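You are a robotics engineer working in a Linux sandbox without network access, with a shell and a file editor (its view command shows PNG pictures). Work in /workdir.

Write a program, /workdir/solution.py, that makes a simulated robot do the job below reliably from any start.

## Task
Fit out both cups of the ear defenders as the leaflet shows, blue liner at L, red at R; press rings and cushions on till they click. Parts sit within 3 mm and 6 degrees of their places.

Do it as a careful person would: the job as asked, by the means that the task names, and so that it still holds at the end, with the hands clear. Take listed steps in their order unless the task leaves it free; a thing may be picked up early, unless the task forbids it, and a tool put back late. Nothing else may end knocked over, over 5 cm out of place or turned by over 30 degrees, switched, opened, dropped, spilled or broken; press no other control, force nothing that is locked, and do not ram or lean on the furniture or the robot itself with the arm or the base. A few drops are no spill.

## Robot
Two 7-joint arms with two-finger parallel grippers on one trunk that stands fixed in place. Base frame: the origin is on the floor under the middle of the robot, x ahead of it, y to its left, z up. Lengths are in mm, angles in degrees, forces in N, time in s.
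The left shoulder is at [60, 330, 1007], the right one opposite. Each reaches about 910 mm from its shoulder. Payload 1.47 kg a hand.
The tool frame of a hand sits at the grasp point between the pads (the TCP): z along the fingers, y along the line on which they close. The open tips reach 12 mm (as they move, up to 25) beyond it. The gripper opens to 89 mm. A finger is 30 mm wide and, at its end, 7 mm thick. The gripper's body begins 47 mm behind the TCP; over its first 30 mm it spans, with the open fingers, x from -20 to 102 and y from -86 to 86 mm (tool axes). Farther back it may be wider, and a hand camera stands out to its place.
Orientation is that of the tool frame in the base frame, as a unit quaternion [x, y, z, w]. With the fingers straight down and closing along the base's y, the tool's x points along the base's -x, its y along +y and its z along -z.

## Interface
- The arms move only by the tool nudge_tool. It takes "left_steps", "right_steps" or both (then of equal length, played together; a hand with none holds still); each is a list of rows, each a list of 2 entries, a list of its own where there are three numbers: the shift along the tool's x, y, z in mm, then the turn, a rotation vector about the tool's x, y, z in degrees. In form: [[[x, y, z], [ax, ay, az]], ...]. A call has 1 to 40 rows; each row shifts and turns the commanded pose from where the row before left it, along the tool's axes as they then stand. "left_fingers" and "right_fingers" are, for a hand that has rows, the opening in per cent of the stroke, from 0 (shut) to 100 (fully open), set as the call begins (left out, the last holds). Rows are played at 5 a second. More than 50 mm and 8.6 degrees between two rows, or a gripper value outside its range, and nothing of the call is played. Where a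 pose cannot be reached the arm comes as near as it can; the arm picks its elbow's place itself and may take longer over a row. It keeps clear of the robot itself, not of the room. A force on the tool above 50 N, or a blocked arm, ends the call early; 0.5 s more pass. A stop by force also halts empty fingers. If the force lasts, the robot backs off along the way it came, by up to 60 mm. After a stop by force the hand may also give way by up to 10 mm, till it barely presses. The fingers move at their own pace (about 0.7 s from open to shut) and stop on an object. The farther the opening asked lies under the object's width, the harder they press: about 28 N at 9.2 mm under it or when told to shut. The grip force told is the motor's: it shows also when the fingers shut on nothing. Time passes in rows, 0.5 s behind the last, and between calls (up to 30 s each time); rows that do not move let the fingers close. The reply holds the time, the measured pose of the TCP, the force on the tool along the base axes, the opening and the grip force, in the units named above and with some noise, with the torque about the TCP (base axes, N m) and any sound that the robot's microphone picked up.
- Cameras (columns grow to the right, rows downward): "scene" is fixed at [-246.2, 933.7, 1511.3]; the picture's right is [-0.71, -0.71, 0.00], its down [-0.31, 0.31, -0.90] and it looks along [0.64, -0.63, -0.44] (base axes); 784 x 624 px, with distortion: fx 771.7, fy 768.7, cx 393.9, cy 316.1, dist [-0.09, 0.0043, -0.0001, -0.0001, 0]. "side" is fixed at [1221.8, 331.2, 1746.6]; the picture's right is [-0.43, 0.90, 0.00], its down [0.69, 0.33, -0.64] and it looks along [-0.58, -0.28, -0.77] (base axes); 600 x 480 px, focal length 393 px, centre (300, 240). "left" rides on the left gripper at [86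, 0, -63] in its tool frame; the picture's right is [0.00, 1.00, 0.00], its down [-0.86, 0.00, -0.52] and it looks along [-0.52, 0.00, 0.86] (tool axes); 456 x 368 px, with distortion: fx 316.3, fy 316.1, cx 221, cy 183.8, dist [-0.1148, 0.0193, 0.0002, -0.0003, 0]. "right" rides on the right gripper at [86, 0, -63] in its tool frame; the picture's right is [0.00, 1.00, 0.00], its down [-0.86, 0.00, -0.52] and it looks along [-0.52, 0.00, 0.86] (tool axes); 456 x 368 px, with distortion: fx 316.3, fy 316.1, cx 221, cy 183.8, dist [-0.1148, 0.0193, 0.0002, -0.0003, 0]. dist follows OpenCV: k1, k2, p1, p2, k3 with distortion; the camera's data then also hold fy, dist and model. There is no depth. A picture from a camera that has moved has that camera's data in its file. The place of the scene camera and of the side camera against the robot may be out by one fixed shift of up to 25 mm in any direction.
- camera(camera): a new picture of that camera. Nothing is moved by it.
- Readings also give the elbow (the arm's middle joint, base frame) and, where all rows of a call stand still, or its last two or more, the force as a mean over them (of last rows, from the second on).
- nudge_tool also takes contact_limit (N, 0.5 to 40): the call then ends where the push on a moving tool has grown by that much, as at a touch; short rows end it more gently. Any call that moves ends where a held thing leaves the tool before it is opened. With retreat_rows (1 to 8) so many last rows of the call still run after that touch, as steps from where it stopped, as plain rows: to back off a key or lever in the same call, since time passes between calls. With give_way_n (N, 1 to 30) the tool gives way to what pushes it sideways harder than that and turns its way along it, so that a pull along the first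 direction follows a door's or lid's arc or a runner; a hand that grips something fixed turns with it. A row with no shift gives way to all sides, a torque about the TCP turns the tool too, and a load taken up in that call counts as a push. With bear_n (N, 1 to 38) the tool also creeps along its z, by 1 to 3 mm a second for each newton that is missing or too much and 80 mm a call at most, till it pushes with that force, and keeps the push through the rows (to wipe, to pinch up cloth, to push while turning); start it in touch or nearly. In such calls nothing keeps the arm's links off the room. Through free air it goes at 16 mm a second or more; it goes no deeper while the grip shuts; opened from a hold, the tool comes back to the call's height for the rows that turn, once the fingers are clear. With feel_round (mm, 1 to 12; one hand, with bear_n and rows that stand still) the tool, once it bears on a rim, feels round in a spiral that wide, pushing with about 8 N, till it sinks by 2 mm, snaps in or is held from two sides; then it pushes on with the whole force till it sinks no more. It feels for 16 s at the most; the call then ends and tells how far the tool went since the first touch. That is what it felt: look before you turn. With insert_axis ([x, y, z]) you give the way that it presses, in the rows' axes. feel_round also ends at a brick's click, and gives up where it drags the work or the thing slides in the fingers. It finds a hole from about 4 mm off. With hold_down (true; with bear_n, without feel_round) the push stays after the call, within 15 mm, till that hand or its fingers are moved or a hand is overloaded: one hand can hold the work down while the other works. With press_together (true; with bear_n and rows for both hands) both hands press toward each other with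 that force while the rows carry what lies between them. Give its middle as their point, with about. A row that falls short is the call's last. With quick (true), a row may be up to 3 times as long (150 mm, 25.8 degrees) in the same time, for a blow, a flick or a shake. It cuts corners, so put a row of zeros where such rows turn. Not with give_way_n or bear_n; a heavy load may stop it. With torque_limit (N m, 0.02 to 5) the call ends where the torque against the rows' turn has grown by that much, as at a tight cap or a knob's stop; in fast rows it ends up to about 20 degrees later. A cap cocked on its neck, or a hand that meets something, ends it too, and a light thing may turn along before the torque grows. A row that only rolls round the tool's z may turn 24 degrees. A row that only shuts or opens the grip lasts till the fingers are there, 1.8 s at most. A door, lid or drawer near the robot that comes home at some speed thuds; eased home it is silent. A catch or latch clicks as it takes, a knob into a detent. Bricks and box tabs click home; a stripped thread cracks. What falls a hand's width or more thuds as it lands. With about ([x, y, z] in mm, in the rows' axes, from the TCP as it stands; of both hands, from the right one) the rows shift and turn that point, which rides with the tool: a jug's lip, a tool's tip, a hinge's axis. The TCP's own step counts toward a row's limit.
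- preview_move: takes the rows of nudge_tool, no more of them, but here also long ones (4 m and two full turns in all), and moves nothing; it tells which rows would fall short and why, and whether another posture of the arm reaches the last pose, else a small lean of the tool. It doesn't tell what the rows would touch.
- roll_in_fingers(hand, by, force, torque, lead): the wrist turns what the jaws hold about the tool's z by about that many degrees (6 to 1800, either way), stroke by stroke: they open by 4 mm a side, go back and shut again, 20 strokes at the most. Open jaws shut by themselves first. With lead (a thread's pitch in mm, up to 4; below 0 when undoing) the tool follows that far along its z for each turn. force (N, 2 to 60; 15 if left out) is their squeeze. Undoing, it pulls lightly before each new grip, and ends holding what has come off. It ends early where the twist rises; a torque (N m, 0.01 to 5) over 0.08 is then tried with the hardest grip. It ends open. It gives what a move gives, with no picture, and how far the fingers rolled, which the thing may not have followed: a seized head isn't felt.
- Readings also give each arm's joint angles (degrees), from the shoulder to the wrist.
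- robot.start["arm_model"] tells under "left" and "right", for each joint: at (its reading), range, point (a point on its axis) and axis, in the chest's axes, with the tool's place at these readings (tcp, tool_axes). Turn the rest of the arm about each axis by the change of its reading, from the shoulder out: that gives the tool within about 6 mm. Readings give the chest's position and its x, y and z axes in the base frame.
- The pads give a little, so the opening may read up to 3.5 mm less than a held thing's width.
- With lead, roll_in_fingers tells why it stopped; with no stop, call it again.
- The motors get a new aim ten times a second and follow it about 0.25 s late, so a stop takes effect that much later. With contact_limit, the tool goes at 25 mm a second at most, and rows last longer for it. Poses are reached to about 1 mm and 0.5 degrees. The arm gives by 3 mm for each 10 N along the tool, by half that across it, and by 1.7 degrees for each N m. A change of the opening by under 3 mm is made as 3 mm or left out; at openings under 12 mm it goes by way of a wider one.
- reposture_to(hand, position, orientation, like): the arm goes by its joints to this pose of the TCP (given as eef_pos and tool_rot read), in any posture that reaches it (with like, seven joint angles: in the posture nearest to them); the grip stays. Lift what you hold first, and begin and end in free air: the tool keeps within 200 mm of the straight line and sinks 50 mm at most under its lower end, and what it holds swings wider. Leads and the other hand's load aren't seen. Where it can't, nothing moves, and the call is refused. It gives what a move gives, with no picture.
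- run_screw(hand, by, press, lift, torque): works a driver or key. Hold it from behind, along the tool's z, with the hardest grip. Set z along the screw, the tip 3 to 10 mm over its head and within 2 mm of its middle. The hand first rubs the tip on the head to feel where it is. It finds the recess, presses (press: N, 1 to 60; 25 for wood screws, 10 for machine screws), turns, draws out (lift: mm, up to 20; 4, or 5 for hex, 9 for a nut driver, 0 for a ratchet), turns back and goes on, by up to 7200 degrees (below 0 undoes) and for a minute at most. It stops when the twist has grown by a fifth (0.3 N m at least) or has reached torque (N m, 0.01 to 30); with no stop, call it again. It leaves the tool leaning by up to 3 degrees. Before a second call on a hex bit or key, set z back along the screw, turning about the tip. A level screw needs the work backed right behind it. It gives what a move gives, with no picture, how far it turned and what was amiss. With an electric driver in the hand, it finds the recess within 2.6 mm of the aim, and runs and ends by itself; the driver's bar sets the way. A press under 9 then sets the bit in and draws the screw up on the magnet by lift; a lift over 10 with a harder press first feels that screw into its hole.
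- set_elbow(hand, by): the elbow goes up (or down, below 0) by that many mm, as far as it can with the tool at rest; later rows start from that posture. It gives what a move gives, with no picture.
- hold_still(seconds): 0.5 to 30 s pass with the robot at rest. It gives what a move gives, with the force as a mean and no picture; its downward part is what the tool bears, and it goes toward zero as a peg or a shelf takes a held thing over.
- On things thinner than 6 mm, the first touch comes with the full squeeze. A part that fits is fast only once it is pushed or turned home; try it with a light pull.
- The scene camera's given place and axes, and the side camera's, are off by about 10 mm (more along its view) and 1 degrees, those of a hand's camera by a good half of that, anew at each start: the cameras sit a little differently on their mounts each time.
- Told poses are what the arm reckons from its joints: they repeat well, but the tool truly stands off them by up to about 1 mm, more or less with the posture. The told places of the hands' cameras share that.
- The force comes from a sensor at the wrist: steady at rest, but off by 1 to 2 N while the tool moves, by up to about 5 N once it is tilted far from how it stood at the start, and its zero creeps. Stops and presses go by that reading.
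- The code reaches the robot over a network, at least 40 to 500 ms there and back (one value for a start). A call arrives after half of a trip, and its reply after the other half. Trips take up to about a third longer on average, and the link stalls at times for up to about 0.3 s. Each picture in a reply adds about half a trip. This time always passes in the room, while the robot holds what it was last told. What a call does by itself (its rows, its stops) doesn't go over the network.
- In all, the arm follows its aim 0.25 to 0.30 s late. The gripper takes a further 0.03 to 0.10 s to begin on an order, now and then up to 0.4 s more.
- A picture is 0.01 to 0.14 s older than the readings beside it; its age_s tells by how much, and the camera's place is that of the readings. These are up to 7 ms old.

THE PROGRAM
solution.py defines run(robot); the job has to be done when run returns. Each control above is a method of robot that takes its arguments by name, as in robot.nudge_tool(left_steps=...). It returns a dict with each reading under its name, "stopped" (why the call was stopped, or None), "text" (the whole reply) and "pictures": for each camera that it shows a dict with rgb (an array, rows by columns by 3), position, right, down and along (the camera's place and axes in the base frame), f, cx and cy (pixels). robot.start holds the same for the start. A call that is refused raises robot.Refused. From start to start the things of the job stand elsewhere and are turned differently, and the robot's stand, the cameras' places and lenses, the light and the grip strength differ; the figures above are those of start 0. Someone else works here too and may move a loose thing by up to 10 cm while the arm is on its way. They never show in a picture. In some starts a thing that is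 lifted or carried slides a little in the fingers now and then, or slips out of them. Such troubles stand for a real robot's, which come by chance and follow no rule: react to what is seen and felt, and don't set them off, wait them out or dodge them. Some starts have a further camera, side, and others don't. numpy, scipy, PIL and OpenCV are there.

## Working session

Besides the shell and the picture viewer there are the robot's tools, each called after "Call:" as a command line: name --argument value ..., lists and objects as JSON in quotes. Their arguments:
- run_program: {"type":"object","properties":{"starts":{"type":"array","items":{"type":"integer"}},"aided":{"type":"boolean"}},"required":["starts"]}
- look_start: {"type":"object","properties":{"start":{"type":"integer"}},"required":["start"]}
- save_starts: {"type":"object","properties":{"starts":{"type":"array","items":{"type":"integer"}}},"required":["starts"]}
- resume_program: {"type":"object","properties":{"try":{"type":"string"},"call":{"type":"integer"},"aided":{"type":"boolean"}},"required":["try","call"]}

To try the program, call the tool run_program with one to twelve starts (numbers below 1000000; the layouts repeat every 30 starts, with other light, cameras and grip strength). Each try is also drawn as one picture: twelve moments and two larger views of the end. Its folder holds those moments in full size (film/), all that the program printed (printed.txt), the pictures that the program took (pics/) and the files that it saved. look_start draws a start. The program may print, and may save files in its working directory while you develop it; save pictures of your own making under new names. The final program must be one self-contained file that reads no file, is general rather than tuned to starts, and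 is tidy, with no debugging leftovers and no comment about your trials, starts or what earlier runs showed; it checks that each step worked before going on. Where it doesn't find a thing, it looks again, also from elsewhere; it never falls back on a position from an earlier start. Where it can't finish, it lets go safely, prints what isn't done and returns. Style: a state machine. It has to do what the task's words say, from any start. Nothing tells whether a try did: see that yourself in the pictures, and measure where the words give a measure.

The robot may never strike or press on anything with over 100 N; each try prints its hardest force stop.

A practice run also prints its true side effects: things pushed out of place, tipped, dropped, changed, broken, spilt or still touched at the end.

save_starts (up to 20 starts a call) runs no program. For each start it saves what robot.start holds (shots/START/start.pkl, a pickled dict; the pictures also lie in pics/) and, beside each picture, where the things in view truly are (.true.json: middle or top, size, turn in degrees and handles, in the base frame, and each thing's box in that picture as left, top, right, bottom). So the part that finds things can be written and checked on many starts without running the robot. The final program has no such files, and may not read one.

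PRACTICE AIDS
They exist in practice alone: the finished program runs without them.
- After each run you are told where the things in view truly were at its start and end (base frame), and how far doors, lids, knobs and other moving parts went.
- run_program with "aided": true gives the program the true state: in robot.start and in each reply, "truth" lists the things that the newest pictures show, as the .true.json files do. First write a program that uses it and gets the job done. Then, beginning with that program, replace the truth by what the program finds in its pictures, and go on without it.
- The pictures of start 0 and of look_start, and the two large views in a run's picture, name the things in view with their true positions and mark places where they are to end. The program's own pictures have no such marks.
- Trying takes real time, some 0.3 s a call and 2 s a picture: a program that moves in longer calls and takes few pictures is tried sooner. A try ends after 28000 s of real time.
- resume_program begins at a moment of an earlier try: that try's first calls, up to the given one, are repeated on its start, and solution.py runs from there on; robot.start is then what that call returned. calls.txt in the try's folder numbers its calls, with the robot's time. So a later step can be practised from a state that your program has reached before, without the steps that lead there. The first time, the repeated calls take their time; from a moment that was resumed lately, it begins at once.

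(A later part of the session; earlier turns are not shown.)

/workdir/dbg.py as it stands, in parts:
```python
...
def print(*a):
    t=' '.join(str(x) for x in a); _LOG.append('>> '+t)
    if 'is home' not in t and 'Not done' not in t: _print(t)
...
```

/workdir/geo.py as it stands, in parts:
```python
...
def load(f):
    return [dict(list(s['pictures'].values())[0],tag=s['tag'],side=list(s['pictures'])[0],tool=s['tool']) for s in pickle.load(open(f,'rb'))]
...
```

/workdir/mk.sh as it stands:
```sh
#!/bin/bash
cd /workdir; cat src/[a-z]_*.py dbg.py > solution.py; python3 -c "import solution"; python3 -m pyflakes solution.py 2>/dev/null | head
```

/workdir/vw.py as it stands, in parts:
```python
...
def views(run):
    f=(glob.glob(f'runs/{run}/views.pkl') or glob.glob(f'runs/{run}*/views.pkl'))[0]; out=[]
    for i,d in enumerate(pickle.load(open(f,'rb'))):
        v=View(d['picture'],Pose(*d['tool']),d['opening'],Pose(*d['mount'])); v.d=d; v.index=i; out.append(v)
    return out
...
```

Call:
run_program --starts '[101,104,105,106,107,108]' --aided true

```text
start 101: the program ran to its end; ended at 934 s after 504 calls; force stops 0; side effects: none; picture: runs/025_start101/film.png
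truly, at the start (base frame, mm): ear defenders middle [642.0, 56.0, 768.0], turned 85.0 degrees; damper pad middle [679.0, 344.0, 762.0], turned -85.0 degrees; cup liner middle [576.0, 248.0, 759.0], turned -92.0 degrees; damper pad middle [680.0, 250.0, 762.0], turned -92.0 degrees; cup liner middle [575.0, 342.0, 759.0], turned -86.0 degrees; clamp ring middle [651.0, -146.0, 762.0], turned -85.0 degrees; ear cushion middle [546.0, -151.0, 763.0], turned -90.0 degrees; clamp ring middle [656.0, -242.0, 762.0], turned -90.0 degrees; ear cushion middle [550.0, -247.0, 763.0], turned -86.0 degrees; cushion tray middle [601.0, -196.0, 755.0], turned -88.0 degrees; foam tray middle [628.0, 296.0, 755.0], turned -89.0 degrees
truly, at the end (base frame, mm): ear defenders middle [626.0, 48.0, 768.0], turned -90.0 degrees; damper pad middle [680.0, -18.0, 762.0], turned -90.0 degrees; cup liner middle [678.0, 115.0, 775.0], turned -89.0 degrees; damper pad middle [679.0, 114.0, 762.0], turned -89.0 degrees; cup liner middle [679.0, -18.0, 775.0], turned -90.0 degrees; clamp ring middle [679.0, 114.0, 788.0], turned -90.0 degrees; ear cushion middle [679.0, 114.0, 800.0], turned -90.0 degrees; clamp ring middle [680.0, -18.0, 788.0], turned -90.0 degrees; ear cushion middle [680.0, -18.0, 800.0], turned -89.0 degrees; foam tray middle [628.0, 296.0, 755.0], turned -89.0 degrees; leaflet middle [832.0, -320.0, 883.0], turned -90.0 degrees; case lid middle [803.0, 342.0, 769.0], turned to -0.0 degrees (shut 0.0, open 170.0); cushion tray middle [601.0, -196.0, 755.0], turned -88.0 degrees; case lid middle [804.0, 422.0, 769.0], turned to -0.0 degrees (shut 0.0, open 170.0); spare case middle [803.0, 342.0, 759.0], turned -96.0 degrees; spare case middle [804.0, 422.0, 759.0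], turned -83.0 degrees
truly, parts that move: case lid turns from 0 (shut) to 170 (open) degrees: -0 at the start, -0 to -0 on the way, -0 at the end; case lid turns from 0 (shut) to 170 (open) degrees: -0 at the start, -0 to -0 on the way, -0 at the end; case lid turns from 0 (shut) to 170 (open) degrees: -0 at the start, -0 to -0 on the way, -0 at the end; case lid turns from 0 (shut) to 170 (open) degrees: -0 at the start, -0 to -0 on the way, -0 at the end
Both cups are fitted out.

start 104: the program ran to its end; ended at 863 s after 421 calls; force stops 0; side effects: none; picture: runs/025_start104/film.png
truly, at the start (base frame, mm): ear defenders middle [709.0, -72.0, 768.0], turned -1.0 degrees; damper pad middle [749.0, 273.0, 762.0], turned -80.0 degrees; cup liner middle [655.0, 169.0, 759.0], turned -87.0 degrees; damper pad middle [758.0, 180.0, 762.0], turned -87.0 degrees; cup liner middle [646.0, 263.0, 759.0], turned -81.0 degrees; clamp ring middle [751.0, -300.0, 762.0], turned -83.0 degrees; ear cushion middle [645.0, -307.0, 763.0], turned -88.0 degrees; clamp ring middle [757.0, -396.0, 762.0], turned -88.0 degrees; ear cushion middle [652.0, -403.0, 763.0], turned -84.0 degrees; foam tray middle [702.0, 221.0, 755.0], turned -84.0 degrees; cushion tray middle [701.0, -351.0, 755.0], turned -86.0 degrees
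truly, at the end (base frame, mm): ear defenders middle [667.0, -17.0, 768.0], turned -98.0 degrees; damper pad middle [711.0, -90.0, 762.0], turned -97.0 degrees; cup liner middle [729.0, 41.0, 775.0], turned -99.0 degrees; damper pad middle [729.0, 41.0, 762.0], turned -97.0 degrees; cup liner middle [711.0, -89.0, 775.0], turned -99.0 degrees; clamp ring middle [729.0, 41.0, 788.0], turned -98.0 degrees; ear cushion middle [729.0, 41.0, 800.0], turned -98.0 degrees; clamp ring middle [712.0, -90.0, 788.0], turned -98.0 degrees; ear cushion middle [712.0, -90.0, 800.0], turned -98.0 degrees; cushion tray middle [701.0, -351.0, 755.0], turned -86.0 degrees; foam tray middle [702.0, 221.0, 755.0], turned -84.0 degrees; leaflet middle [932.0, -470.0, 883.0], turned -90.0 degrees; case lid middle [904.0, 272.0, 769.0], turned to -0.0 degrees (shut 0.0, open 170.0); spare case middle [904.0, 272.0, 759.0], turned -83.0 degrees; case lid middle [903.0, 192.0, 769.0], turned to -0.0 degrees (shut 0.0, open 170.0); spare zip bag middle [927.0, 503.0, 751.0]
truly, parts that move: case lid turns from 0 (shut) to 170 (open) degrees: -0 at the start, -0 to -0 on the way, -0 at the end; case lid turns from 0 (shut) to 170 (open) degrees: -0 at the start, -0 to -0 on the way, -0 at the end; case lid turns from 0 (shut) to 170 (open) degrees: -0 at the start, -0 to -0 on the way, -0 at the end; case lid turns from 0 (shut) to 170 (open) degrees: -0 at the start, -0 to -0 on the way, -0 at the end; case lid turns from 0 (shut) to 170 (open) degrees: -0 at the start, -0 to -0 on the way, -0 at the end
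Both cups are fitted out.

start 105: the program ran to its end; ended at 911 s after 501 calls; force stops 0; side effects: none; picture: runs/025_start105/film.png
truly, at the start (base frame, mm): ear defenders middle [712.0, 30.0, 768.0], turned -101.0 degrees; damper pad middle [777.0, 404.0, 762.0], turned -81.0 degrees; cup liner middle [681.0, 302.0, 759.0], turned -88.0 degrees; damper pad middle [785.0, 310.0, 762.0], turned -88.0 degrees; cup liner middle [674.0, 395.0, 759.0], turned -82.0 degrees; clamp ring middle [744.0, -182.0, 762.0], turned -83.0 degrees; ear cushion middle [638.0, -190.0, 763.0], turned -88.0 degrees; clamp ring middle [751.0, -278.0, 762.0], turned -88.0 degrees; ear cushion middle [645.0, -285.0, 763.0], turned -84.0 degrees; cushion tray middle [695.0, -234.0, 755.0], turned -86.0 degrees
truly, at the end (base frame, mm): ear defenders middle [657.0, 18.0, 768.0], turned -83.0 degrees; damper pad middle [719.0, -40.0, 762.0], turned -83.0 degrees; cup liner middle [701.0, 91.0, 775.0], turned -84.0 degrees; damper pad middle [702.0, 91.0, 762.0], turned -83.0 degrees; cup liner middle [718.0, -39.0, 775.0], turned -82.0 degrees; clamp ring middle [701.0, 91.0, 788.0], turned -82.0 degrees; ear cushion middle [701.0, 91.0, 800.0], turned -82.0 degrees; clamp ring middle [718.0, -40.0, 788.0], turned -84.0 degrees; ear cushion middle [718.0, -40.0, 800.0], turned -85.0 degrees; foam tray middle [729.0, 353.0, 755.0], turned -85.0 degrees; cushion tray middle [695.0, -234.0, 755.0], turned -86.0 degrees; leaflet middle [930.0, -321.0, 883.0], turned -90.0 degrees; case lid middle [903.0, 342.0, 769.0], turned to -0.0 degrees (shut 0.0, open 170.0); case lid middle [904.0, 422.0, 769.0], turned to -0.0 degrees (shut 0.0, open 170.0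); spare case middle [903.0, 342.0, 759.0], turned -96.0 degrees; spare case middle [904.0, 422.0, 759.0], turned -83.0 degrees
truly, parts that move: case lid turns from 0 (shut) to 170 (open) degrees: -0 at the start, -0 to -0 on the way, -0 at the end; case lid turns from 0 (shut) to 170 (open) degrees: -0 at the start, -0 to -0 on the way, -0 at the end; case lid turns from 0 (shut) to 170 (open) degrees: -0 at the start, -0 to -0 on the way, -0 at the end; case lid turns from 0 (shut) to 170 (open) degrees: -0 at the start, -0 to -0 on the way, -0 at the end; case lid turns from 0 (shut) to 170 (open) degrees: -0 at the start, -0 to -0 on the way, -0 at the end
Both cups are fitted out.

start 106: the program ran to its end; ended at 1001 s after 584 calls; force stops 0; side effects: none; picture: runs/025_start106/film.png
truly, at the start (base frame, mm): ear defenders middle [705.0, 16.0, 768.0], turned -102.0 degrees; damper pad middle [714.0, 351.0, 762.0], turned -87.0 degrees; cup liner middle [609.0, 259.0, 759.0], turned -94.0 degrees; damper pad middle [713.0, 257.0, 762.0], turned -94.0 degrees; cup liner middle [610.0, 353.0, 759.0], turned -88.0 degrees; clamp ring middle [703.0, -216.0, 762.0], turned -90.0 degrees; ear cushion middle [597.0, -211.0, 763.0], turned -95.0 degrees; clamp ring middle [698.0, -312.0, 762.0], turned -95.0 degrees; ear cushion middle [592.0, -307.0, 763.0], turned -91.0 degrees; cushion tray middle [648.0, -261.0, 755.0], turned -93.0 degrees; foam tray middle [662.0, 305.0, 755.0], turned -91.0 degrees
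truly, at the end (base frame, mm): ear defenders middle [641.0, -8.0, 768.0], turned -74.0 degrees; damper pad middle [710.0, -58.0, 762.0], turned -75.0 degrees; cup liner middle [675.0, 69.0, 775.0], turned -74.0 degrees; damper pad middle [675.0, 70.0, 762.0], turned -75.0 degrees; cup liner middle [710.0, -57.0, 775.0], turned -75.0 degrees; clamp ring middle [675.0, 70.0, 788.0], turned -74.0 degrees; ear cushion middle [675.0, 70.0, 800.0], turned -75.0 degrees; clamp ring middle [711.0, -57.0, 788.0], turned -74.0 degrees; ear cushion middle [711.0, -57.0, 800.0], turned -75.0 degrees; foam tray middle [662.0, 305.0, 755.0], turned -91.0 degrees; cushion tray middle [648.0, -261.0, 755.0], turned -93.0 degrees; leaflet middle [882.0, -370.0, 883.0], turned -90.0 degrees; case lid middle [854.0, 372.0, 769.0], turned to -0.0 degrees (shut 0.0, open 170.0); spare case middle [854.0, 372.0, 759.0], turned -83.0 degrees; case lid middle [853.0, 292.0, 769.0], turned to -0.0 degrees (shut 0.0, open 170.0); spare case middle [853.0, 292.0, 759.0], turned -96.0 degrees
truly, parts that move: case lid turns from 0 (shut) to 170 (open) degrees: -0 at the start, -0 to -0 on the way, -0 at the end; case lid turns from 0 (shut) to 170 (open) degrees: -0 at the start, -0 to -0 on the way, -0 at the end; case lid turns from 0 (shut) to 170 (open) degrees: -0 at the start, -0 to -0 on the way, -0 at the end; case lid turns from 0 (shut) to 170 (open) degrees: -0 at the start, -0 to -0 on the way, -0 at the end; case lid turns from 0 (shut) to 170 (open) degrees: -0 at the start, -0 to -0 on the way, -0 at the end; case lid turns from 0 (shut) to 170 (open) degrees: -0 at the start, -0 to -0 on the way, -0 at the end
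Both cups are fitted out.

start 107: the program ran to its end; ended at 1001 s after 585 calls; force stops 0; side effects: none; picture: runs/025_start107/film.png
truly, at the start (base frame, mm): ear defenders middle [708.0, 77.0, 768.0], turned -91.0 degrees; damper pad middle [780.0, 372.0, 762.0], turned -83.0 degrees; cup liner middle [681.0, 273.0, 759.0], turned -90.0 degrees; damper pad middle [785.0, 278.0, 762.0], turned -90.0 degrees; cup liner middle [676.0, 366.0, 759.0], turned -84.0 degrees; clamp ring middle [753.0, -135.0, 762.0], turned -88.0 degrees; ear cushion middle [647.0, -132.0, 763.0], turned -93.0 degrees; clamp ring middle [750.0, -231.0, 762.0], turned -93.0 degrees; ear cushion middle [644.0, -228.0, 763.0], turned -89.0 degrees; cushion tray middle [698.0, -182.0, 755.0], turned -91.0 degrees
truly, at the end (base frame, mm): ear defenders middle [676.0, 38.0, 768.0], turned -70.0 degrees; damper pad middle [749.0, -6.0, 762.0], turned -70.0 degrees; cup liner middle [704.0, 118.0, 775.0], turned -71.0 degrees; damper pad middle [704.0, 119.0, 762.0], turned -71.0 degrees; cup liner middle [749.0, -7.0, 775.0], turned -70.0 degrees; clamp ring middle [704.0, 119.0, 788.0], turned -70.0 degrees; ear cushion middle [704.0, 119.0, 800.0], turned -69.0 degrees; clamp ring middle [749.0, -6.0, 788.0], turned -71.0 degrees; ear cushion middle [749.0, -6.0, 800.0], turned -71.0 degrees; foam tray middle [730.0, 322.0, 755.0], turned -87.0 degrees; cushion tray middle [699.0, -181.0, 755.0], turned -91.0 degrees; leaflet middle [932.0, -320.0, 883.0], turned -90.0 degrees; case lid middle [903.0, 342.0, 769.0], turned to -0.0 degrees (shut 0.0, open 170.0); case lid middle [904.0, 422.0, 769.0], turned to -0.0 degrees (shut 0.0, open 170.0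); spare case middle [903.0, 342.0, 759.0], turned -96.0 degrees; spare case middle [904.0, 422.0, 759.0], turned -83.0 degrees
truly, parts that move: case lid turns from 0 (shut) to 170 (open) degrees: -0 at the start, -0 to -0 on the way, -0 at the end; case lid turns from 0 (shut) to 170 (open) degrees: -0 at the start, -0 to -0 on the way, -0 at the end; case lid turns from 0 (shut) to 170 (open) degrees: -0 at the start, -0 to -0 on the way, -0 at the end; case lid turns from 0 (shut) to 170 (open) degrees: -0 at the start, -0 to -0 on the way, -0 at the end
Both cups are fitted out.

start 108: the program ran to its end; ended at 776 s after 468 calls; force stops 0; side effects: none; picture: runs/025_start108/film.png
truly, at the start (base frame, mm): ear defenders middle [687.0, -29.0, 768.0], turned -86.0 degrees; damper pad middle [761.0, 260.0, 762.0], turned -89.0 degrees; cup liner middle [652.0, 172.0, 759.0], turned -96.0 degrees; damper pad middle [756.0, 166.0, 762.0], turned -96.0 degrees; cup liner middle [657.0, 265.0, 759.0], turned -90.0 degrees; clamp ring middle [749.0, -292.0, 762.0], turned -83.0 degrees; ear cushion middle [644.0, -299.0, 763.0], turned -88.0 degrees; clamp ring middle [756.0, -388.0, 762.0], turned -88.0 degrees; ear cushion middle [650.0, -395.0, 763.0], turned -84.0 degrees; foam tray middle [707.0, 216.0, 755.0], turned -93.0 degrees
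truly, at the end (base frame, mm): ear defenders middle [664.0, -17.0, 768.0], turned -101.0 degrees; damper pad middle [704.0, -92.0, 762.0], turned -101.0 degrees; cup liner middle [728.0, 38.0, 775.0], turned -100.0 degrees; damper pad middle [729.0, 38.0, 762.0], turned -101.0 degrees; cup liner middle [704.0, -91.0, 775.0], turned -101.0 degrees; clamp ring middle [729.0, 38.0, 788.0], turned -101.0 degrees; ear cushion middle [729.0, 38.0, 800.0], turned -101.0 degrees; clamp ring middle [704.0, -92.0, 788.0], turned -102.0 degrees; ear cushion middle [704.0, -92.0, 800.0], turned -102.0 degrees; cushion tray middle [700.0, -343.0, 755.0], turned -86.0 degrees; foam tray middle [707.0, 216.0, 755.0], turned -93.0 degrees; leaflet middle [932.0, -470.0, 883.0], turned -90.0 degrees; case lid middle [904.0, 272.0, 769.0], turned to -0.0 degrees (shut 0.0, open 170.0); spare case middle [904.0, 272.0, 759.0], turned -83.0 degrees; case lid middle [903.0, 192.0, 769.0], turned to -0.0 degrees (shut 0.0, open 170.0); spare case middle [903.0, 192.0, 759.0], turned -96.0 degrees
truly, parts that move: case lid turns from 0 (shut) to 170 (open) degrees: -0 at the start, -0 to -0 on the way, -0 at the end; case lid turns from 0 (shut) to 170 (open) degrees: -0 at the start, -0 to -0 on the way, -0 at the end; case lid turns from 0 (shut) to 170 (open) degrees: -0 at the start, -0 to -0 on the way, -0 at the end; case lid turns from 0 (shut) to 170 (open) degrees: -0 at the start, -0 to -0 on the way, -0 at the end; case lid turns from 0 (shut) to 170 (open) degrees: -0 at the start, -0 to -0 on the way, -0 at the end; case lid turns from 0 (shut) to 170 (open) degrees: -0 at the start, -0 to -0 on the way, -0 at the end
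Both cups are fitted out.
```

```bash
cd /workdir && cp -r src old/v15 && python3 - <<'E'
import pickle
V=pickle.load(open('runs/025_start105/views.pkl','rb'))
for i,d in enumerate(V):
    T=d['truth'] or []; T=T.get('things',[]) if isinstance(T,dict) else T
    for x in T:
        if 'leaflet' in x['name']: print(i,d['state'],d['side'],round(d['t']),x)
E
grep -l leaflet shots/*/pics/*.true.json | head -3; python3 -c "
import json
for x in json.load(open('shots/3/pics/000_scene.true.json')):
    if 'leaflet' in str(x): print(x)
"; awk '$2=="r"' runs/025_start105/log.txt | sed 's/\[ */[/g' | awk '{for(i=1;i<=NF;i++) if($i ~ /^\[/){x=substr($i,2)+0; if(x>735) print; break}}' | cut -c1-150 | head -40
```

```text
0 survey left 16 {'name': 'leaflet', 'centre': [930.0, -321.0, 883.0], 'size': [420.0, 193.0, 265.0], 'yaw': -90.0, 'tilt': 0, 'foot_top_z': [750.0, 1015.0]}
5 survey left 38 {'name': 'leaflet', 'centre': [930.0, -321.0, 883.0], 'size': [420.0, 193.0, 265.0], 'yaw': -90.0, 'tilt': 0, 'foot_top_z': [750.0, 1015.0]}
6 survey right 44 {'name': 'leaflet', 'centre': [930.0, -321.0, 883.0], 'size': [420.0, 193.0, 265.0], 'yaw': -90.0, 'tilt': 0, 'foot_top_z': [750.0, 1015.0]}
7 survey right 49 {'name': 'leaflet', 'centre': [930.0, -321.0, 883.0], 'size': [420.0, 193.0, 265.0], 'yaw': -90.0, 'tilt': 0, 'foot_top_z': [750.0, 1015.0]}
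8 survey right 51 {'name': 'leaflet', 'centre': [930.0, -321.0, 883.0], 'size': [420.0, 193.0, 265.0], 'yaw': -90.0, 'tilt': 0, 'foot_top_z': [750.0, 1015.0]}
9 survey right 55 {'name': 'leaflet', 'centre': [930.0, -321.0, 883.0], 'size': [420.0, 193.0, 265.0], 'yaw': -90.0, 'tilt': 0, 'foot_top_z': [750.0, 1015.0]}
10 survey right 59 {'name': 'leaflet', 'centre': [930.0, -321.0, 883.0], 'size': [420.0, 193.0, 265.0], 'yaw': -90.0, 'tilt': 0, 'foot_top_z': [750.0, 1015.0]}
11 survey right 66 {'name': 'leaflet', 'centre': [930.0, -321.0, 883.0], 'size': [420.0, 193.0, 265.0], 'yaw': -90.0, 'tilt': 0, 'foot_top_z': [750.0, 1015.0]}
15 choose_part left 102 {'name': 'leaflet', 'centre': [930.0, -321.0, 883.0], 'size': [420.0, 193.0, 265.0], 'yaw': -90.0, 'tilt': 0, 'foot_top_z': [750.0, 1015.0]}
22 carry left 150 {'name': 'leaflet', 'centre': [930.0, -321.0, 883.0], 'size': [420.0, 193.0, 265.0], 'yaw': -90.0, 'tilt': 0, 'foot_top_z': [750.0, 1015.0]}
23 set_in left 153 {'name': 'leaflet', 'centre': [930.0, -321.0, 883.0], 'size': [420.0, 193.0, 265.0], 'yaw': -90.0, 'tilt': 0, 'foot_top_z': [750.0, 1015.0]}
24 check left 161 {'name': 'leaflet', 'centre': [930.0, -321.0, 883.0], 'size': [420.0, 193.0, 265.0], 'yaw': -90.0, 'tilt': 0, 'foot_top_z': [750.0, 1015.0]}
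25 check left 173 {'name': 'leaflet', 'centre': [930.0, -321.0, 883.0], 'size': [420.0, 193.0, 265.0], 'yaw': -90.0, 'tilt': 0, 'foot_top_z': [750.0, 1015.0]}
28 carry left 196 {'name': 'leaflet', 'centre': [930.0, -321.0, 883.0], 'size': [420.0, 193.0, 265.0], 'yaw': -90.0, 'tilt': 0, 'foot_top_z': [750.0, 1015.0]}
29 search_part left 200 {'name': 'leaflet', 'centre': [930.0, -321.0, 883.0], 'size': [420.0, 193.0, 265.0], 'yaw': -90.0, 'tilt': 0, 'foot_top_z': [750.0, 1015.0]}
30 approach left 204 {'name': 'leaflet', 'centre': [930.0, -321.0, 883.0], 'size': [420.0, 193.0, 265.0], 'yaw': -90.0, 'tilt': 0, 'foot_top_z': [750.0, 1015.0]}
31 approach left 207 {'name': 'leaflet', 'centre': [930.0, -321.0, 883.0], 'size': [420.0, 193.0, 265.0], 'yaw': -90.0, 'tilt': 0, 'foot_top_z': [750.0, 1015.0]}
32 approach left 209 {'name': 'leaflet', 'centre': [930.0, -321.0, 883.0], 'size': [420.0, 193.0, 265.0], 'yaw': -90.0, 'tilt': 0, 'foot_top_z': [750.0, 1015.0]}
33 approach left 225 {'name': 'leaflet', 'centre': [930.0, -321.0, 883.0], 'size': [420.0, 193.0, 265.0], 'yaw': -90.0, 'tilt': 0, 'foot_top_z': [750.0, 1015.0]}
34 approach left 228 {'name': 'leaflet', 'centre': [930.0, -321.0, 883.0], 'size': [420.0, 193.0, 265.0], 'yaw': -90.0, 'tilt': 0, 'foot_top_z': [750.0, 1015.0]}
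35 approach left 230 {'name': 'leaflet', 'centre': [930.0, -321.0, 883.0], 'size': [420.0, 193.0, 265.0], 'yaw': -90.0, 'tilt': 0, 'foot_top_z': [750.0, 1015.0]}
36 search_part left 237 {'name': 'leaflet', 'centre': [930.0, -321.0, 883.0], 'size': [420.0, 193.0, 265.0], 'yaw': -90.0, 'tilt': 0, 'foot_top_z': [750.0, 1015.0]}
37 approach left 241 {'name': 'leaflet', 'centre': [930.0, -321.0, 883.0], 'size': [420.0, 193.0, 265.0], 'yaw': -90.0, 'tilt': 0, 'foot_top_z': [750.0, 1015.0]}
39 carry left 260 {'name': 'leaflet', 'centre': [930.0, -321.0, 883.0], 'size': [420.0, 193.0, 265.0], 'yaw': -90.0, 'tilt': 0, 'foot_top_z': [750.0, 1015.0]}
40 set_in left 263 {'name': 'leaflet', 'centre': [930.0, -321.0, 883.0], 'size': [420.0, 193.0, 265.0], 'yaw': -90.0, 'tilt': 0, 'foot_top_z': [750.0, 1015.0]}
41 check left 272 {'name': 'leaflet', 'centre': [930.0, -321.0, 883.0], 'size': [420.0, 193.0, 265.0], 'yaw': -90.0, 'tilt': 0, 'foot_top_z': [750.0, 1015.0]}
42 check left 284 {'name': 'leaflet', 'centre': [930.0, -321.0, 883.0], 'size': [420.0, 193.0, 265.0], 'yaw': -90.0, 'tilt': 0, 'foot_top_z': [750.0, 1015.0]}
45 carry left 305 {'name': 'leaflet', 'centre': [930.0, -321.0, 883.0], 'size': [420.0, 193.0, 265.0], 'yaw': -90.0, 'tilt': 0, 'foot_top_z': [750.0, 1015.0]}
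46 set_in left 309 {'name': 'leaflet', 'centre': [930.0, -321.0, 883.0], 'size': [420.0, 193.0, 265.0], 'yaw': -90.0, 'tilt': 0, 'foot_top_z': [750.0, 1015.0]}
47 search_part left 313 {'name': 'leaflet', 'centre': [930.0, -321.0, 883.0], 'size': [420.0, 193.0, 265.0], 'yaw': -90.0, 'tilt': 0, 'foot_top_z': [750.0, 1015.0]}
48 approach left 317 {'name': 'leaflet', 'centre': [930.0, -321.0, 883.0], 'size': [420.0, 193.0, 265.0], 'yaw': -90.0, 'tilt': 0, 'foot_top_z': [750.0, 1015.0]}
49 approach left 320 {'name': 'leaflet', 'centre': [930.0, -321.0, 883.0], 'size': [420.0, 193.0, 265.0], 'yaw': -90.0, 'tilt': 0, 'foot_top_z': [750.0, 1015.0]}
50 approach left 322 {'name': 'leaflet', 'centre': [930.0, -321.0, 883.0], 'size': [420.0, 193.0, 265.0], 'yaw': -90.0, 'tilt': 0, 'foot_top_z': [750.0, 1015.0]}
51 find_defenders left 350 {'name': 'leaflet', 'centre': [930.0, -321.0, 883.0], 'size': [420.0, 193.0, 265.0], 'yaw': -90.0, 'tilt': 0, 'foot_top_z': [750.0, 1015.0]}
52 choose_part left 354 {'name': 'leaflet', 'centre': [930.0, -321.0, 883.0], 'size': [420.0, 193.0, 265.0], 'yaw': -90.0, 'tilt': 0, 'foot_top_z': [750.0, 1015.0]}
53 approach left 357 {'name': 'leaflet', 'centre': [930.0, -321.0, 883.0], 'size': [420.0, 193.0, 265.0], 'yaw': -90.0, 'tilt': 0, 'foot_top_z': [750.0, 1015.0]}
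54 pick left 363 {'name': 'leaflet', 'centre': [930.0, -321.0, 883.0], 'size': [420.0, 193.0, 265.0], 'yaw': -90.0, 'tilt': 0, 'foot_top_z': [750.0, 1015.0]}
55 carry left 375 {'name': 'leaflet', 'centre': [930.0, -321.0, 883.0], 'size': [420.0, 193.0, 265.0], 'yaw': -90.0, 'tilt': 0, 'foot_top_z': [750.0, 1015.0]}
56 set_in left 378 {'name': 'leaflet', 'centre': [930.0, -321.0, 883.0], 'size': [420.0, 193.0, 265.0], 'yaw': -90.0, 'tilt': 0, 'foot_top_z': [750.0, 1015.0]}
57 check left 386 {'name': 'leaflet', 'centre': [930.0, -321.0, 883.0], 'size': [420.0, 193.0, 265.0], 'yaw': -90.0, 'tilt': 0, 'foot_top_z': [750.0, 1015.0]}
58 check left 397 {'name': 'leaflet', 'centre': [930.0, -321.0, 883.0], 'size': [420.0, 193.0, 265.0], 'yaw': -90.0, 'tilt': 0, 'foot_top_z': [750.0, 1015.0]}
62 search_part left 423 {'name': 'leaflet', 'centre': [930.0, -321.0, 883.0], 'size': [420.0, 193.0, 265.0], 'yaw': -90.0, 'tilt': 0, 'foot_top_z': [750.0, 1015.0]}
65 approach left 432 {'name': 'leaflet', 'centre': [930.0, -321.0, 883.0], 'size': [420.0, 193.0, 265.0], 'yaw': -90.0, 'tilt': 0, 'foot_top_z': [750.0, 1015.0]}
66 find_defenders left 460 {'name': 'leaflet', 'centre': [930.0, -321.0, 883.0], 'size': [420.0, 193.0, 265.0], 'yaw': -90.0, 'tilt': 0, 'foot_top_z': [750.0, 1015.0]}
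67 choose_part left 464 {'name': 'leaflet', 'centre': [930.0, -321.0, 883.0], 'size': [420.0, 193.0, 265.0], 'yaw': -90.0, 'tilt': 0, 'foot_top_z': [750.0, 1015.0]}
70 carry left 488 {'name': 'leaflet', 'centre': [930.0, -321.0, 883.0], 'size': [420.0, 193.0, 265.0], 'yaw': -90.0, 'tilt': 0, 'foot_top_z': [750.0, 1015.0]}
71 set_in left 491 {'name': 'leaflet', 'centre': [930.0, -321.0, 883.0], 'size': [420.0, 193.0, 265.0], 'yaw': -90.0, 'tilt': 0, 'foot_top_z': [750.0, 1015.0]}
72 check left 499 {'name': 'leaflet', 'centre': [930.0, -321.0, 883.0], 'size': [420.0, 193.0, 265.0], 'yaw': -90.0, 'tilt': 0, 'foot_top_z': [750.0, 1015.0]}
73 check left 510 {'name': 'leaflet', 'centre': [930.0, -321.0, 883.0], 'size': [420.0, 193.0, 265.0], 'yaw': -90.0, 'tilt': 0, 'foot_top_z': [750.0, 1015.0]}
75 approach right 522 {'name': 'leaflet', 'centre': [930.0, -321.0, 883.0], 'size': [420.0, 193.0, 265.0], 'yaw': -90.0, 'tilt': 0, 'foot_top_z': [750.0, 1015.0]}
76 pick right 528 {'name': 'leaflet', 'centre': [930.0, -321.0, 883.0], 'size': [420.0, 193.0, 265.0], 'yaw': -90.0, 'tilt': 0, 'foot_top_z': [750.0, 1015.0]}
79 search_part left 554 {'name': 'leaflet', 'centre': [930.0, -321.0, 883.0], 'size': [420.0, 193.0, 265.0], 'yaw': -90.0, 'tilt': 0, 'foot_top_z': [750.0, 1015.0]}
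80 search_part left 558 {'name': 'leaflet', 'centre': [930.0, -321.0, 883.0], 'size': [420.0, 193.0, 265.0], 'yaw': -90.0, 'tilt': 0, 'foot_top_z': [750.0, 1015.0]}
81 search_part left 560 {'name': 'leaflet', 'centre': [930.0, -321.0, 883.0], 'size': [420.0, 193.0, 265.0], 'yaw': -90.0, 'tilt': 0, 'foot_top_z': [750.0, 1015.0]}
82 carry left 578 {'name': 'leaflet', 'centre': [930.0, -321.0, 883.0], 'size': [420.0, 193.0, 265.0], 'yaw': -90.0, 'tilt': 0, 'foot_top_z': [750.0, 1015.0]}
83 set_in left 580 {'name': 'leaflet', 'centre': [930.0, -321.0, 883.0], 'size': [420.0, 193.0, 265.0], 'yaw': -90.0, 'tilt': 0, 'foot_top_z': [750.0, 1015.0]}
84 check left 589 {'name': 'leaflet', 'centre': [930.0, -321.0, 883.0], 'size': [420.0, 193.0, 265.0], 'yaw': -90.0, 'tilt': 0, 'foot_top_z': [750.0, 1015.0]}
85 check left 604 {'name': 'leaflet', 'centre': [930.0, -321.0, 883.0], 'size': [420.0, 193.0, 265.0], 'yaw': -90.0, 'tilt': 0, 'foot_top_z': [750.0, 1015.0]}
87 approach right 614 {'name': 'leaflet', 'centre': [930.0, -321.0, 883.0], 'size': [420.0, 193.0, 265.0], 'yaw': -90.0, 'tilt': 0, 'foot_top_z': [750.0, 1015.0]}
88 pick right 620 {'name': 'leaflet', 'centre': [930.0, -321.0, 883.0], 'size': [420.0, 193.0, 265.0], 'yaw': -90.0, 'tilt': 0, 'foot_top_z': [750.0, 1015.0]}
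89 carry right 631 {'name': 'leaflet', 'centre': [930.0, -321.0, 883.0], 'size': [420.0, 193.0, 265.0], 'yaw': -90.0, 'tilt': 0, 'foot_top_z': [750.0, 1015.0]}
90 search_part right 636 {'name': 'leaflet', 'centre': [930.0, -321.0, 883.0], 'size': [420.0, 193.0, 265.0], 'yaw': -90.0, 'tilt': 0, 'foot_top_z': [750.0, 1015.0]}
91 approach right 639 {'name': 'leaflet', 'centre': [930.0, -321.0, 883.0], 'size': [420.0, 193.0, 265.0], 'yaw': -90.0, 'tilt': 0, 'foot_top_z': [750.0, 1015.0]}
92 pick right 645 {'name': 'leaflet', 'centre': [930.0, -321.0, 883.0], 'size': [420.0, 193.0, 265.0], 'yaw': -90.0, 'tilt': 0, 'foot_top_z': [750.0, 1015.0]}
97 approach right 687 {'name': 'leaflet', 'centre': [930.0, -321.0, 883.0], 'size': [420.0, 193.0, 265.0], 'yaw': -90.0, 'tilt': 0, 'foot_top_z': [750.0, 1015.0]}
98 pick right 693 {'name': 'leaflet', 'centre': [930.0, -321.0, 883.0], 'size': [420.0, 193.0, 265.0], 'yaw': -90.0, 'tilt': 0, 'foot_top_z': [750.0, 1015.0]}
99 carry right 706 {'name': 'leaflet', 'centre': [930.0, -321.0, 883.0], 'size': [420.0, 193.0, 265.0], 'yaw': -90.0, 'tilt': 0, 'foot_top_z': [750.0, 1015.0]}
101 approach right 713 {'name': 'leaflet', 'centre': [930.0, -321.0, 883.0], 'size': [420.0, 193.0, 265.0], 'yaw': -90.0, 'tilt': 0, 'foot_top_z': [750.0, 1015.0]}
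102 pick right 720 {'name': 'leaflet', 'centre': [930.0, -321.0, 883.0], 'size': [420.0, 193.0, 265.0], 'yaw': -90.0, 'tilt': 0, 'foot_top_z': [750.0, 1015.0]}
105 approach right 746 {'name': 'leaflet', 'centre': [930.0, -321.0, 883.0], 'size': [420.0, 193.0, 265.0], 'yaw': -90.0, 'tilt': 0, 'foot_top_z': [750.0, 1015.0]}
106 pick right 752 {'name': 'leaflet', 'centre': [930.0, -321.0, 883.0], 'size': [420.0, 193.0, 265.0], 'yaw': -90.0, 'tilt': 0, 'foot_top_z': [750.0, 1015.0]}
111 approach right 795 {'name': 'leaflet', 'centre': [930.0, -321.0, 883.0], 'size': [420.0, 193.0, 265.0], 'yaw': -90.0, 'tilt': 0, 'foot_top_z': [750.0, 1015.0]}
112 pick right 801 {'name': 'leaflet', 'centre': [930.0, -321.0, 883.0], 'size': [420.0, 193.0, 265.0], 'yaw': -90.0, 'tilt': 0, 'foot_top_z': [750.0, 1015.0]}
120 approach right 864 {'name': 'leaflet', 'centre': [930.0, -321.0, 883.0], 'size': [420.0, 193.0, 265.0], 'yaw': -90.0, 'tilt': 0, 'foot_top_z': [750.0, 1015.0]}
121 pick right 870 {'name': 'leaflet', 'centre': [930.0, -321.0, 883.0], 'size': [420.0, 193.0, 265.0], 'yaw': -90.0, 'tilt': 0, 'foot_top_z': [750.0, 1015.0]}
shots/26/pics/000_left.true.json
shots/26/pics/000_right.true.json
shots/26/pics/000_scene.true.json
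  530 r n3   [735.1 -183.8  778. ] y7 l20 op74.8 g0.0 F[0 0 0] j[16 44 -4 89  2 27  5] e-267  
  617 r n3 o75  [740.9 -279.1  820.7] y2 l20 op74.8 g0.0 F[0 0 0] j[9 38 -5 91  3 31  1] e-301  
  620 r n10  co4 [741.2 -279.4  782. ] y2 l20 op74.8 g0.0 F[0 0 0] j[8 42 -4 92  4 27  1] e-300  
  622 r n3   [741.  -278.2  777.9] y2 l20 op74.8 g0.0 F[0 0 0] j[8 42 -4 92  4 25  0] e-301  
  624 r n9  co3 [741.2 -278.1  759.3] y2 l20 op74.8 g0.1 F[0 0 0] j[8 45 -4 91  4 24  0] e-300  
  626 r n3 o54  [742.2 -278.1  756.6] y2 l20 op63.9 g26.2 F[0 0 0] j[8 45 -4 91  4 24  0] e-300  
  626 r n1   [742.2 -278.1  756.6] y2 l20 op63.9 g25.3 F[0 0 0] j[8 45 -4 92  4 24  0] e-300  
  628 r n6   [742.9 -277.8  797.4] y2 l20 op63.9 g25.8 F[0 0 0] j[8 40 -4 91  3 29  1] e-301  
```

```bash
cd /workdir && ./mk.sh && grep -c "^_DROP=0;" solution.py; for d in runs/025_*; do echo $d $(grep -c "## DROP" $d/log.txt) drops; awk '/^== /{k=$2" "$3; c[k]++} END{for(k in c) if(c[k]>4) printf "%s:%d ",k,c[k]; print ""}' $d/log.txt; done
```

```text
1
runs/025_start101 8 drops

runs/025_start104 8 drops

runs/025_start105 8 drops

runs/025_start106 8 drops

runs/025_start107 8 drops
2 pick:6 2 approach:5 
runs/025_start108 8 drops
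```

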